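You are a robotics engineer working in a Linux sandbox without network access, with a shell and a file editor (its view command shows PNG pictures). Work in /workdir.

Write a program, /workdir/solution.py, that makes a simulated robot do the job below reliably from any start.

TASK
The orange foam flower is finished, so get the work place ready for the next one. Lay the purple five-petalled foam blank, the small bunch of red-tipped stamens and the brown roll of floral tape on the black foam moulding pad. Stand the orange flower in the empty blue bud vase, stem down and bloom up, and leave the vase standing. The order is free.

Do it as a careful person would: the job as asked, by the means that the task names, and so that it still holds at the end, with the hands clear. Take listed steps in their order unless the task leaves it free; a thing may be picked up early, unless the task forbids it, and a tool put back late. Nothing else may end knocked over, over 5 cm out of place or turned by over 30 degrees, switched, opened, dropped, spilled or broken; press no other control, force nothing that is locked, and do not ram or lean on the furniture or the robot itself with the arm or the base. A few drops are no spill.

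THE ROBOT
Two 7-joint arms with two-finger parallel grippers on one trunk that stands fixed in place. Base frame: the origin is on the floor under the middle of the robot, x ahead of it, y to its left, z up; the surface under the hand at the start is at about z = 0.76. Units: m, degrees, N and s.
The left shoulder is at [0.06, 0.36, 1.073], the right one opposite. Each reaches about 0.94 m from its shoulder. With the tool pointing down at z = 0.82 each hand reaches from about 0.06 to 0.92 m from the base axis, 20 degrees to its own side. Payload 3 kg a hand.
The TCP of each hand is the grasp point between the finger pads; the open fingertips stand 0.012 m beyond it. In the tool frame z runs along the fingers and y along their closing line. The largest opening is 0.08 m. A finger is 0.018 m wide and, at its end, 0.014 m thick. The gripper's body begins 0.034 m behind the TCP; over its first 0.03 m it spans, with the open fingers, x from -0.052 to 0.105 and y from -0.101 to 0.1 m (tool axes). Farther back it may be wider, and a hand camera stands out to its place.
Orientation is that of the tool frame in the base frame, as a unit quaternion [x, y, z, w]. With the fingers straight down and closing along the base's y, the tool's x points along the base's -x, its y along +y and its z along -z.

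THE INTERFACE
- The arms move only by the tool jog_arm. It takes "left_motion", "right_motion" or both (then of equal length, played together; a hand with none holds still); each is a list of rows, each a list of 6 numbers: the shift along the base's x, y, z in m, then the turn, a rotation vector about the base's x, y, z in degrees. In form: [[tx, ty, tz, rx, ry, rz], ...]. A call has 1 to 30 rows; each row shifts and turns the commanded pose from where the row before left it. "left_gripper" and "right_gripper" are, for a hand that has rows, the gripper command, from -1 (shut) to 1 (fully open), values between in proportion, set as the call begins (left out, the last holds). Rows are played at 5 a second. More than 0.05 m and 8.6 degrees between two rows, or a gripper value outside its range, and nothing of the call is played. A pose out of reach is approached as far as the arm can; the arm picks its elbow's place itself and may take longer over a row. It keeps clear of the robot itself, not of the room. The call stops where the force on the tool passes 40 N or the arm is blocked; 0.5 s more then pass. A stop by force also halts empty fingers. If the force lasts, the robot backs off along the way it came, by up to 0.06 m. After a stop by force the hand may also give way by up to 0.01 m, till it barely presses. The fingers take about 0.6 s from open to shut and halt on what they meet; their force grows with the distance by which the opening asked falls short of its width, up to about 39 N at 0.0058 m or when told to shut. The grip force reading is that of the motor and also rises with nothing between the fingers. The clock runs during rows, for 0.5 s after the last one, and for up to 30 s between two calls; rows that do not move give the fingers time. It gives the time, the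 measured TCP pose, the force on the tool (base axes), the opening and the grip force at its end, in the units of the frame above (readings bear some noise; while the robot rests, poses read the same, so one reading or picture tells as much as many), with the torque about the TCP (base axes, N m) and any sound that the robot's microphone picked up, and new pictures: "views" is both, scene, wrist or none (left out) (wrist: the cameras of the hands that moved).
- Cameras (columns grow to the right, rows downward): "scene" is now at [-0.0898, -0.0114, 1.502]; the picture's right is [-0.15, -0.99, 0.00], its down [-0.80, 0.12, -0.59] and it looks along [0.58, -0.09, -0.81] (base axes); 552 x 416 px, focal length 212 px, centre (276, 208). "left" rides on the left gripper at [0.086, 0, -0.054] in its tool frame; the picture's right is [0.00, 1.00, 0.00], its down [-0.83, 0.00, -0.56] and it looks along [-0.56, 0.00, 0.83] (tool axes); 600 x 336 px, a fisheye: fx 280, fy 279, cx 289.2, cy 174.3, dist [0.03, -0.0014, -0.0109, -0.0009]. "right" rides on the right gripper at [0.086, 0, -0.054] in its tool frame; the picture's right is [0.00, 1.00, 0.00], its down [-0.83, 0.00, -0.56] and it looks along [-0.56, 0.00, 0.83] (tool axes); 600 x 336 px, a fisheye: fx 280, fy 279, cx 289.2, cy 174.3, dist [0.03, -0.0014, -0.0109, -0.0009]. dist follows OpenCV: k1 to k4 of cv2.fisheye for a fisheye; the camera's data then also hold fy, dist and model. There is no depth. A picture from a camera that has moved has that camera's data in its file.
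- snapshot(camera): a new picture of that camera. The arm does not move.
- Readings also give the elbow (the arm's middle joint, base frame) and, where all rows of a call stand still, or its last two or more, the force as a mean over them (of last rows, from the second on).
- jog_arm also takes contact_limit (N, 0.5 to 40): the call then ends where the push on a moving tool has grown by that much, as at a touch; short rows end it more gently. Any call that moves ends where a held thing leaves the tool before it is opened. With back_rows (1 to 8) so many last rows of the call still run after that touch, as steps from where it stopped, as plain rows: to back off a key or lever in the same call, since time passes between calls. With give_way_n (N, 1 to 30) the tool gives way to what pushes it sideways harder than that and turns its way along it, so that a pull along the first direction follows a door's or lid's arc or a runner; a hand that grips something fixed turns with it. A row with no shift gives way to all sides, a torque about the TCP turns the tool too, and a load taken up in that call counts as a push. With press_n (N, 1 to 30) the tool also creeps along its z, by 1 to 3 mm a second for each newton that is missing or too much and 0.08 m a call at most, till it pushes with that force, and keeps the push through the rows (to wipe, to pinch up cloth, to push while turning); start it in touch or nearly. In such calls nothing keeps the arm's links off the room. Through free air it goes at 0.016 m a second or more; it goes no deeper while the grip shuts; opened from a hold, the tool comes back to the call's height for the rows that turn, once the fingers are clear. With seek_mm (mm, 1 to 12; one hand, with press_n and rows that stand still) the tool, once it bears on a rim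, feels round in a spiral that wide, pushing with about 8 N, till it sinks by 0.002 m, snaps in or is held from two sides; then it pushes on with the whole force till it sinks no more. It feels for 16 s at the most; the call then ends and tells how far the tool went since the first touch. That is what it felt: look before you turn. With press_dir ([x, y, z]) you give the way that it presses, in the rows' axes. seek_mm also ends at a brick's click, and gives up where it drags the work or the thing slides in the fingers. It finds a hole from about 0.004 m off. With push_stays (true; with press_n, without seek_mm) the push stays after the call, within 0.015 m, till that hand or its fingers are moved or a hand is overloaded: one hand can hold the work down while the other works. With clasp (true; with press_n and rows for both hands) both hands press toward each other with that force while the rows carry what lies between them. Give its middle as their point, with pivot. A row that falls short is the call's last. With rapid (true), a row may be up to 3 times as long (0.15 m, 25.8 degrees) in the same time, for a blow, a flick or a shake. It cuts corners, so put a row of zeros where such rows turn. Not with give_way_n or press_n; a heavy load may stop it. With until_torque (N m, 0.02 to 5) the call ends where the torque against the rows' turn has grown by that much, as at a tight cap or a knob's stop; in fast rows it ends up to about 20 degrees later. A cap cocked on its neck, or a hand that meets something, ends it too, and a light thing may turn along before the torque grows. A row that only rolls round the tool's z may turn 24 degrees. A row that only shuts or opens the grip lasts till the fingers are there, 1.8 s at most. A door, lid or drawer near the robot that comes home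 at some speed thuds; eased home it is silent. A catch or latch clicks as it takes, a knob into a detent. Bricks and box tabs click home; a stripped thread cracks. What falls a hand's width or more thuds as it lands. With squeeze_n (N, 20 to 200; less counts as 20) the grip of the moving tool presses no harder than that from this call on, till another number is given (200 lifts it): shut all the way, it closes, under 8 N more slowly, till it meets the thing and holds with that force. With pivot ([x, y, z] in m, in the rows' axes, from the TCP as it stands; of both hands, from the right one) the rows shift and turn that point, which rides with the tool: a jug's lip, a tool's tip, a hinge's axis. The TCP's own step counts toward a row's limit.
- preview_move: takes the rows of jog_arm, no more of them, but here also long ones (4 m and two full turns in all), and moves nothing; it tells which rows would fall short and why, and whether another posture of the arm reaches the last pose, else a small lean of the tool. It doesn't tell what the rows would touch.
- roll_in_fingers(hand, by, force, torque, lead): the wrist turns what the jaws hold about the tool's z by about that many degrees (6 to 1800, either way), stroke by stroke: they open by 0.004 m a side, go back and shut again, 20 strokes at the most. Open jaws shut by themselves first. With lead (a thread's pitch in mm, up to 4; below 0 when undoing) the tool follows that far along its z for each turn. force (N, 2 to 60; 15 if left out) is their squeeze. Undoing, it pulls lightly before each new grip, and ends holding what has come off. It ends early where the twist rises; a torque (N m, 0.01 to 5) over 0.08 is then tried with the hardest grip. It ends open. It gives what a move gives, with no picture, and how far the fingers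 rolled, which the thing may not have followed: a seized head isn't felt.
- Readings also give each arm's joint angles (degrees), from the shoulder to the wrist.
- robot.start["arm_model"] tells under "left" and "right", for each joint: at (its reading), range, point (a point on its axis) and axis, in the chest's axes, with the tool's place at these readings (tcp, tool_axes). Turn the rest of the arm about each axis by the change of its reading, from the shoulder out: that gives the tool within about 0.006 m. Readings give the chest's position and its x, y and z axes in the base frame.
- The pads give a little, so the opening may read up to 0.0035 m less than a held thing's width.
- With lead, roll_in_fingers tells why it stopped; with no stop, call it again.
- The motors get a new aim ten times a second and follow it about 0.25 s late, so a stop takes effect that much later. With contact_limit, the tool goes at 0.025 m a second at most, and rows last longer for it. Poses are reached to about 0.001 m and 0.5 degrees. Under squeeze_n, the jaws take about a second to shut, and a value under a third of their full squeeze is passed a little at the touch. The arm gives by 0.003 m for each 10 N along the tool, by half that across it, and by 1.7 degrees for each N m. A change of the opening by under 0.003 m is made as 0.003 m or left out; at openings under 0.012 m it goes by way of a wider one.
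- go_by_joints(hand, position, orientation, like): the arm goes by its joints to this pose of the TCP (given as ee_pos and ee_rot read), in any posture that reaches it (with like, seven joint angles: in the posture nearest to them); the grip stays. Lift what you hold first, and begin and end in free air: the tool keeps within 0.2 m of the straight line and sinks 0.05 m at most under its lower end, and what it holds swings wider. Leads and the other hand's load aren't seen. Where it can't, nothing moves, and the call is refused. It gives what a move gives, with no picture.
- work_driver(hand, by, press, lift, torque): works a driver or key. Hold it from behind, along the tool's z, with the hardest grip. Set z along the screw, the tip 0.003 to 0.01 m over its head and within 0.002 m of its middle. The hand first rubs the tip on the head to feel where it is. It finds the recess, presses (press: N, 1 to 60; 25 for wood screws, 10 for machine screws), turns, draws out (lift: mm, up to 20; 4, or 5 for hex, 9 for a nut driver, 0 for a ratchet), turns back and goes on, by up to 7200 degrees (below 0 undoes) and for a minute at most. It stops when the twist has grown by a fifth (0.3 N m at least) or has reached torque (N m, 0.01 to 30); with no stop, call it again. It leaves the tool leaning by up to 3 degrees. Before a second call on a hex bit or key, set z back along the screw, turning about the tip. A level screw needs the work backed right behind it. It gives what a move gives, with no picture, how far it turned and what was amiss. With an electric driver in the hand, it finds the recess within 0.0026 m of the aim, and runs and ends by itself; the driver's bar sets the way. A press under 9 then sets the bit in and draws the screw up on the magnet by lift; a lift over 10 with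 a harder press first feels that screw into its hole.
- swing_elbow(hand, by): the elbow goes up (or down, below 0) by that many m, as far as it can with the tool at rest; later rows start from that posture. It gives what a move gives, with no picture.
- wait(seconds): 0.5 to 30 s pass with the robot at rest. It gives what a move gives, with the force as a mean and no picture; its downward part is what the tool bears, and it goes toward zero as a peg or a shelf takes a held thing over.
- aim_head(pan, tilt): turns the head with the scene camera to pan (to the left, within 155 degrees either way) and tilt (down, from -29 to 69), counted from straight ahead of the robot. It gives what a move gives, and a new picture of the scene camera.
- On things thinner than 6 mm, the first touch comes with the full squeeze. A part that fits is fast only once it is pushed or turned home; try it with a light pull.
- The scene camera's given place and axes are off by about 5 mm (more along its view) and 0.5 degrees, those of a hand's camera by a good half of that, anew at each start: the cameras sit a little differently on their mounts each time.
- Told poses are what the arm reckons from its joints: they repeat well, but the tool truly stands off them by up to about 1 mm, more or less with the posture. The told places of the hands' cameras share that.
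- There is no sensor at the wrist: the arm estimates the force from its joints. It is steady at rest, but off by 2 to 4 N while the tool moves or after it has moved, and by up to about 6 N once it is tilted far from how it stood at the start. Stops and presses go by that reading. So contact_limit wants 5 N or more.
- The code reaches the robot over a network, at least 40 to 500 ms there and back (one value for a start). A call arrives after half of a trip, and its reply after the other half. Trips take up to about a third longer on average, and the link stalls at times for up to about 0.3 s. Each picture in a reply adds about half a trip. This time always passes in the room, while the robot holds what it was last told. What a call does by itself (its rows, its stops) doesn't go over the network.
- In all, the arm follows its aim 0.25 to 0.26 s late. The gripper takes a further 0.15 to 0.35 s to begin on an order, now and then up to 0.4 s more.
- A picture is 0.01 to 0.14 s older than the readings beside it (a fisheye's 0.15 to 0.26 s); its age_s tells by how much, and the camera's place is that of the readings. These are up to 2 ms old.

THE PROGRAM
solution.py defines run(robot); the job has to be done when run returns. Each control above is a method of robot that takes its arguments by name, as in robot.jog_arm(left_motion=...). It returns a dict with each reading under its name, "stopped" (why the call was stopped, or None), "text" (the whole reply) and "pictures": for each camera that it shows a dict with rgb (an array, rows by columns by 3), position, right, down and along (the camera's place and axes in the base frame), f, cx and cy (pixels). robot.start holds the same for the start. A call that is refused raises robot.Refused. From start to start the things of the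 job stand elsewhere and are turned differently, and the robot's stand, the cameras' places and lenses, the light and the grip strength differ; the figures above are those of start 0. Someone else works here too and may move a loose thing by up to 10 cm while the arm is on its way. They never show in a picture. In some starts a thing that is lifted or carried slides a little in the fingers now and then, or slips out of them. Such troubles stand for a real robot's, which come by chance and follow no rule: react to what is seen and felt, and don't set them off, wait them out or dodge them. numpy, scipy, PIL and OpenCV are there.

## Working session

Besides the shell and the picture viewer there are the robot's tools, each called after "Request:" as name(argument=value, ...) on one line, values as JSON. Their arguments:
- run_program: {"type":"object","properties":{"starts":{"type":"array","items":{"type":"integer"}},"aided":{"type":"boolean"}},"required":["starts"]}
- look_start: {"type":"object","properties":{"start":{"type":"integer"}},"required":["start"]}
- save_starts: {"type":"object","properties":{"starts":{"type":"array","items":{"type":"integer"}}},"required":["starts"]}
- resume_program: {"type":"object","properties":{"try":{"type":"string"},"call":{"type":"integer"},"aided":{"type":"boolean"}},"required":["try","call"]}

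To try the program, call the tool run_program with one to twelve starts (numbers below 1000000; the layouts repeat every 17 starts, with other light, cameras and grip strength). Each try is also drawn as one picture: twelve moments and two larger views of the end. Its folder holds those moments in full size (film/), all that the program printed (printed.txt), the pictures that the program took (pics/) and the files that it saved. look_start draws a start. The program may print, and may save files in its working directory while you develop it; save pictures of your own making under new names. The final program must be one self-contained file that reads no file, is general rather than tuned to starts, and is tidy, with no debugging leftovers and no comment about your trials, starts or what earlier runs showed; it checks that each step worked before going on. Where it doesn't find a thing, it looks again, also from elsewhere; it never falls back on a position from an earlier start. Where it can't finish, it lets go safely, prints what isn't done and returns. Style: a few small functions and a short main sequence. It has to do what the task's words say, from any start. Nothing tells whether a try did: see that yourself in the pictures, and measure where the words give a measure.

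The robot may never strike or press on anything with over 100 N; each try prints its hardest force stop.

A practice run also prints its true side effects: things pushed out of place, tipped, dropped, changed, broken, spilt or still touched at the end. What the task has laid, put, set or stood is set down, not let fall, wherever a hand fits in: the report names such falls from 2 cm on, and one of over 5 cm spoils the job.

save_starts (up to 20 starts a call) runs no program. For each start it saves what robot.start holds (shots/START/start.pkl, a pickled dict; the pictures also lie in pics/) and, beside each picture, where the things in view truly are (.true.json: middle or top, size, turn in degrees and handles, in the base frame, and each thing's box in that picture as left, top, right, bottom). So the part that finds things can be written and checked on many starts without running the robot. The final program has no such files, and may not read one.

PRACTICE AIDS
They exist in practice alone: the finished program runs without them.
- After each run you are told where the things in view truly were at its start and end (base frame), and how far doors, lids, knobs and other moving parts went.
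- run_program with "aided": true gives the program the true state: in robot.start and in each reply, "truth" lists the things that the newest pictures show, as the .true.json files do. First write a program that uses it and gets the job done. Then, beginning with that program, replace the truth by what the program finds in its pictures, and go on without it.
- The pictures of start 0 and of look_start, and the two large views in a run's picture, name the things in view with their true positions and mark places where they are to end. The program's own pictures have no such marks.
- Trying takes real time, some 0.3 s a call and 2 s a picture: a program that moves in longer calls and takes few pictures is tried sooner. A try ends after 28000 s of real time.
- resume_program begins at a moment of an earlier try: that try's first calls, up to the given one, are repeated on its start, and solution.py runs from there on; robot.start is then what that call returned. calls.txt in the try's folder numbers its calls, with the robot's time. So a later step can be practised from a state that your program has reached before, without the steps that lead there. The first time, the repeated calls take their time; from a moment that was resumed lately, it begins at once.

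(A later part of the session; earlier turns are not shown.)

```bash
cd /workdir; python3 - <<'E'
import cv2,glob,numpy as np
ims=[]
for d in sorted(glob.glob('/workdir/runs/04[78]_start*')):
    im=cv2.imread(sorted(glob.glob(d+'/pics/*right.png'))[-1])[25:205,180:560].copy()
    cv2.putText(im,d[-3:],(4,174),0,0.6,(255,255,255),2); ims.append(im)
cv2.imwrite('/workdir/v/b.png',np.vstack([np.hstack(ims[i:i+4]) for i in (0,4,8)]))
E
cmp main.py solution.py && cmp solution.py runs/048_start147/solution.py && echo same; grep -n -E "open\(|pickle|truth|import " solution.py
```

```text
same
6:from collections import namedtuple
8:import cv2
9:import numpy as np
10:from scipy.ndimage import map_coordinates
11:from scipy.spatial.transform import Rotation
```

View /workdir/v/b.png

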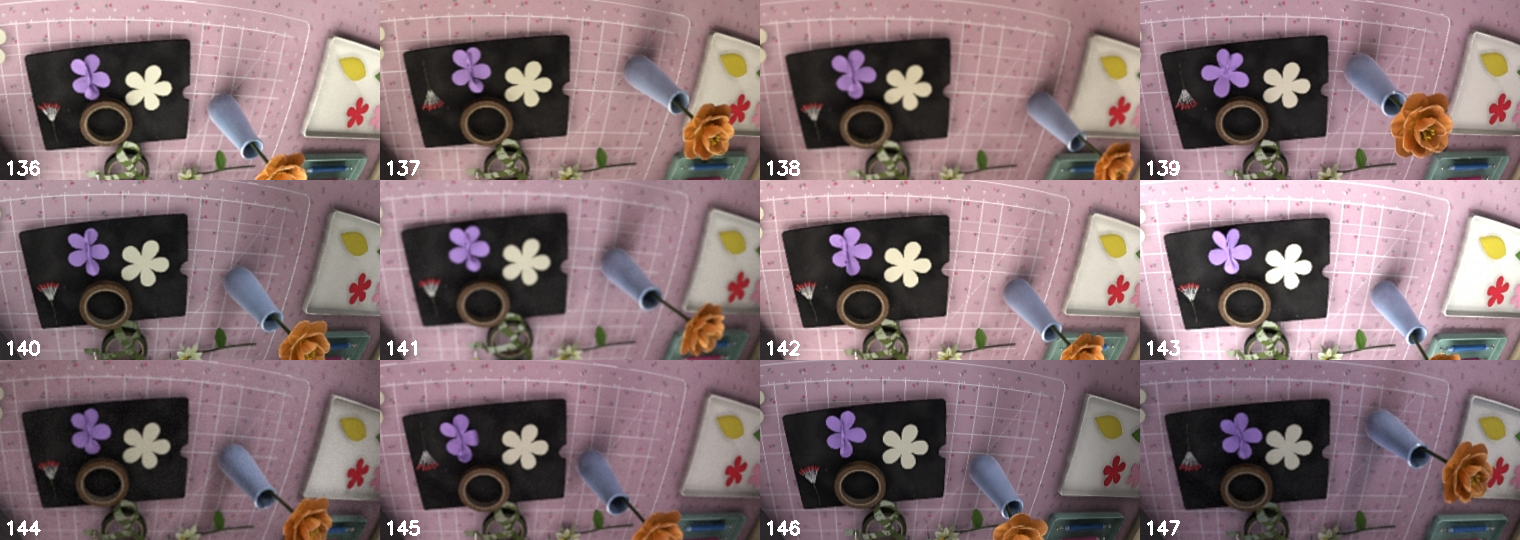

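View /workdir/runs/048_start144/film.png

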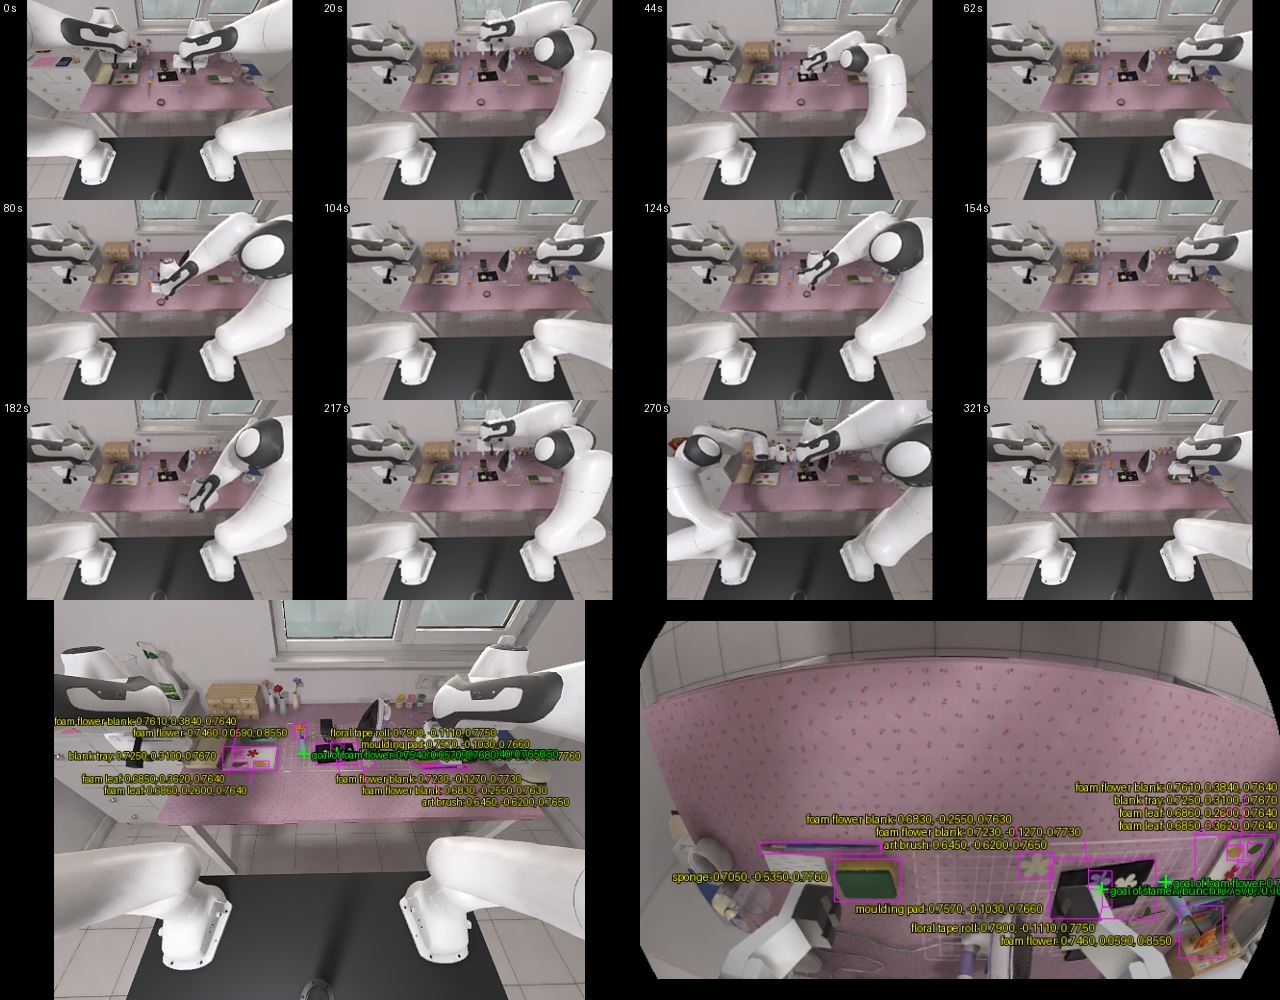

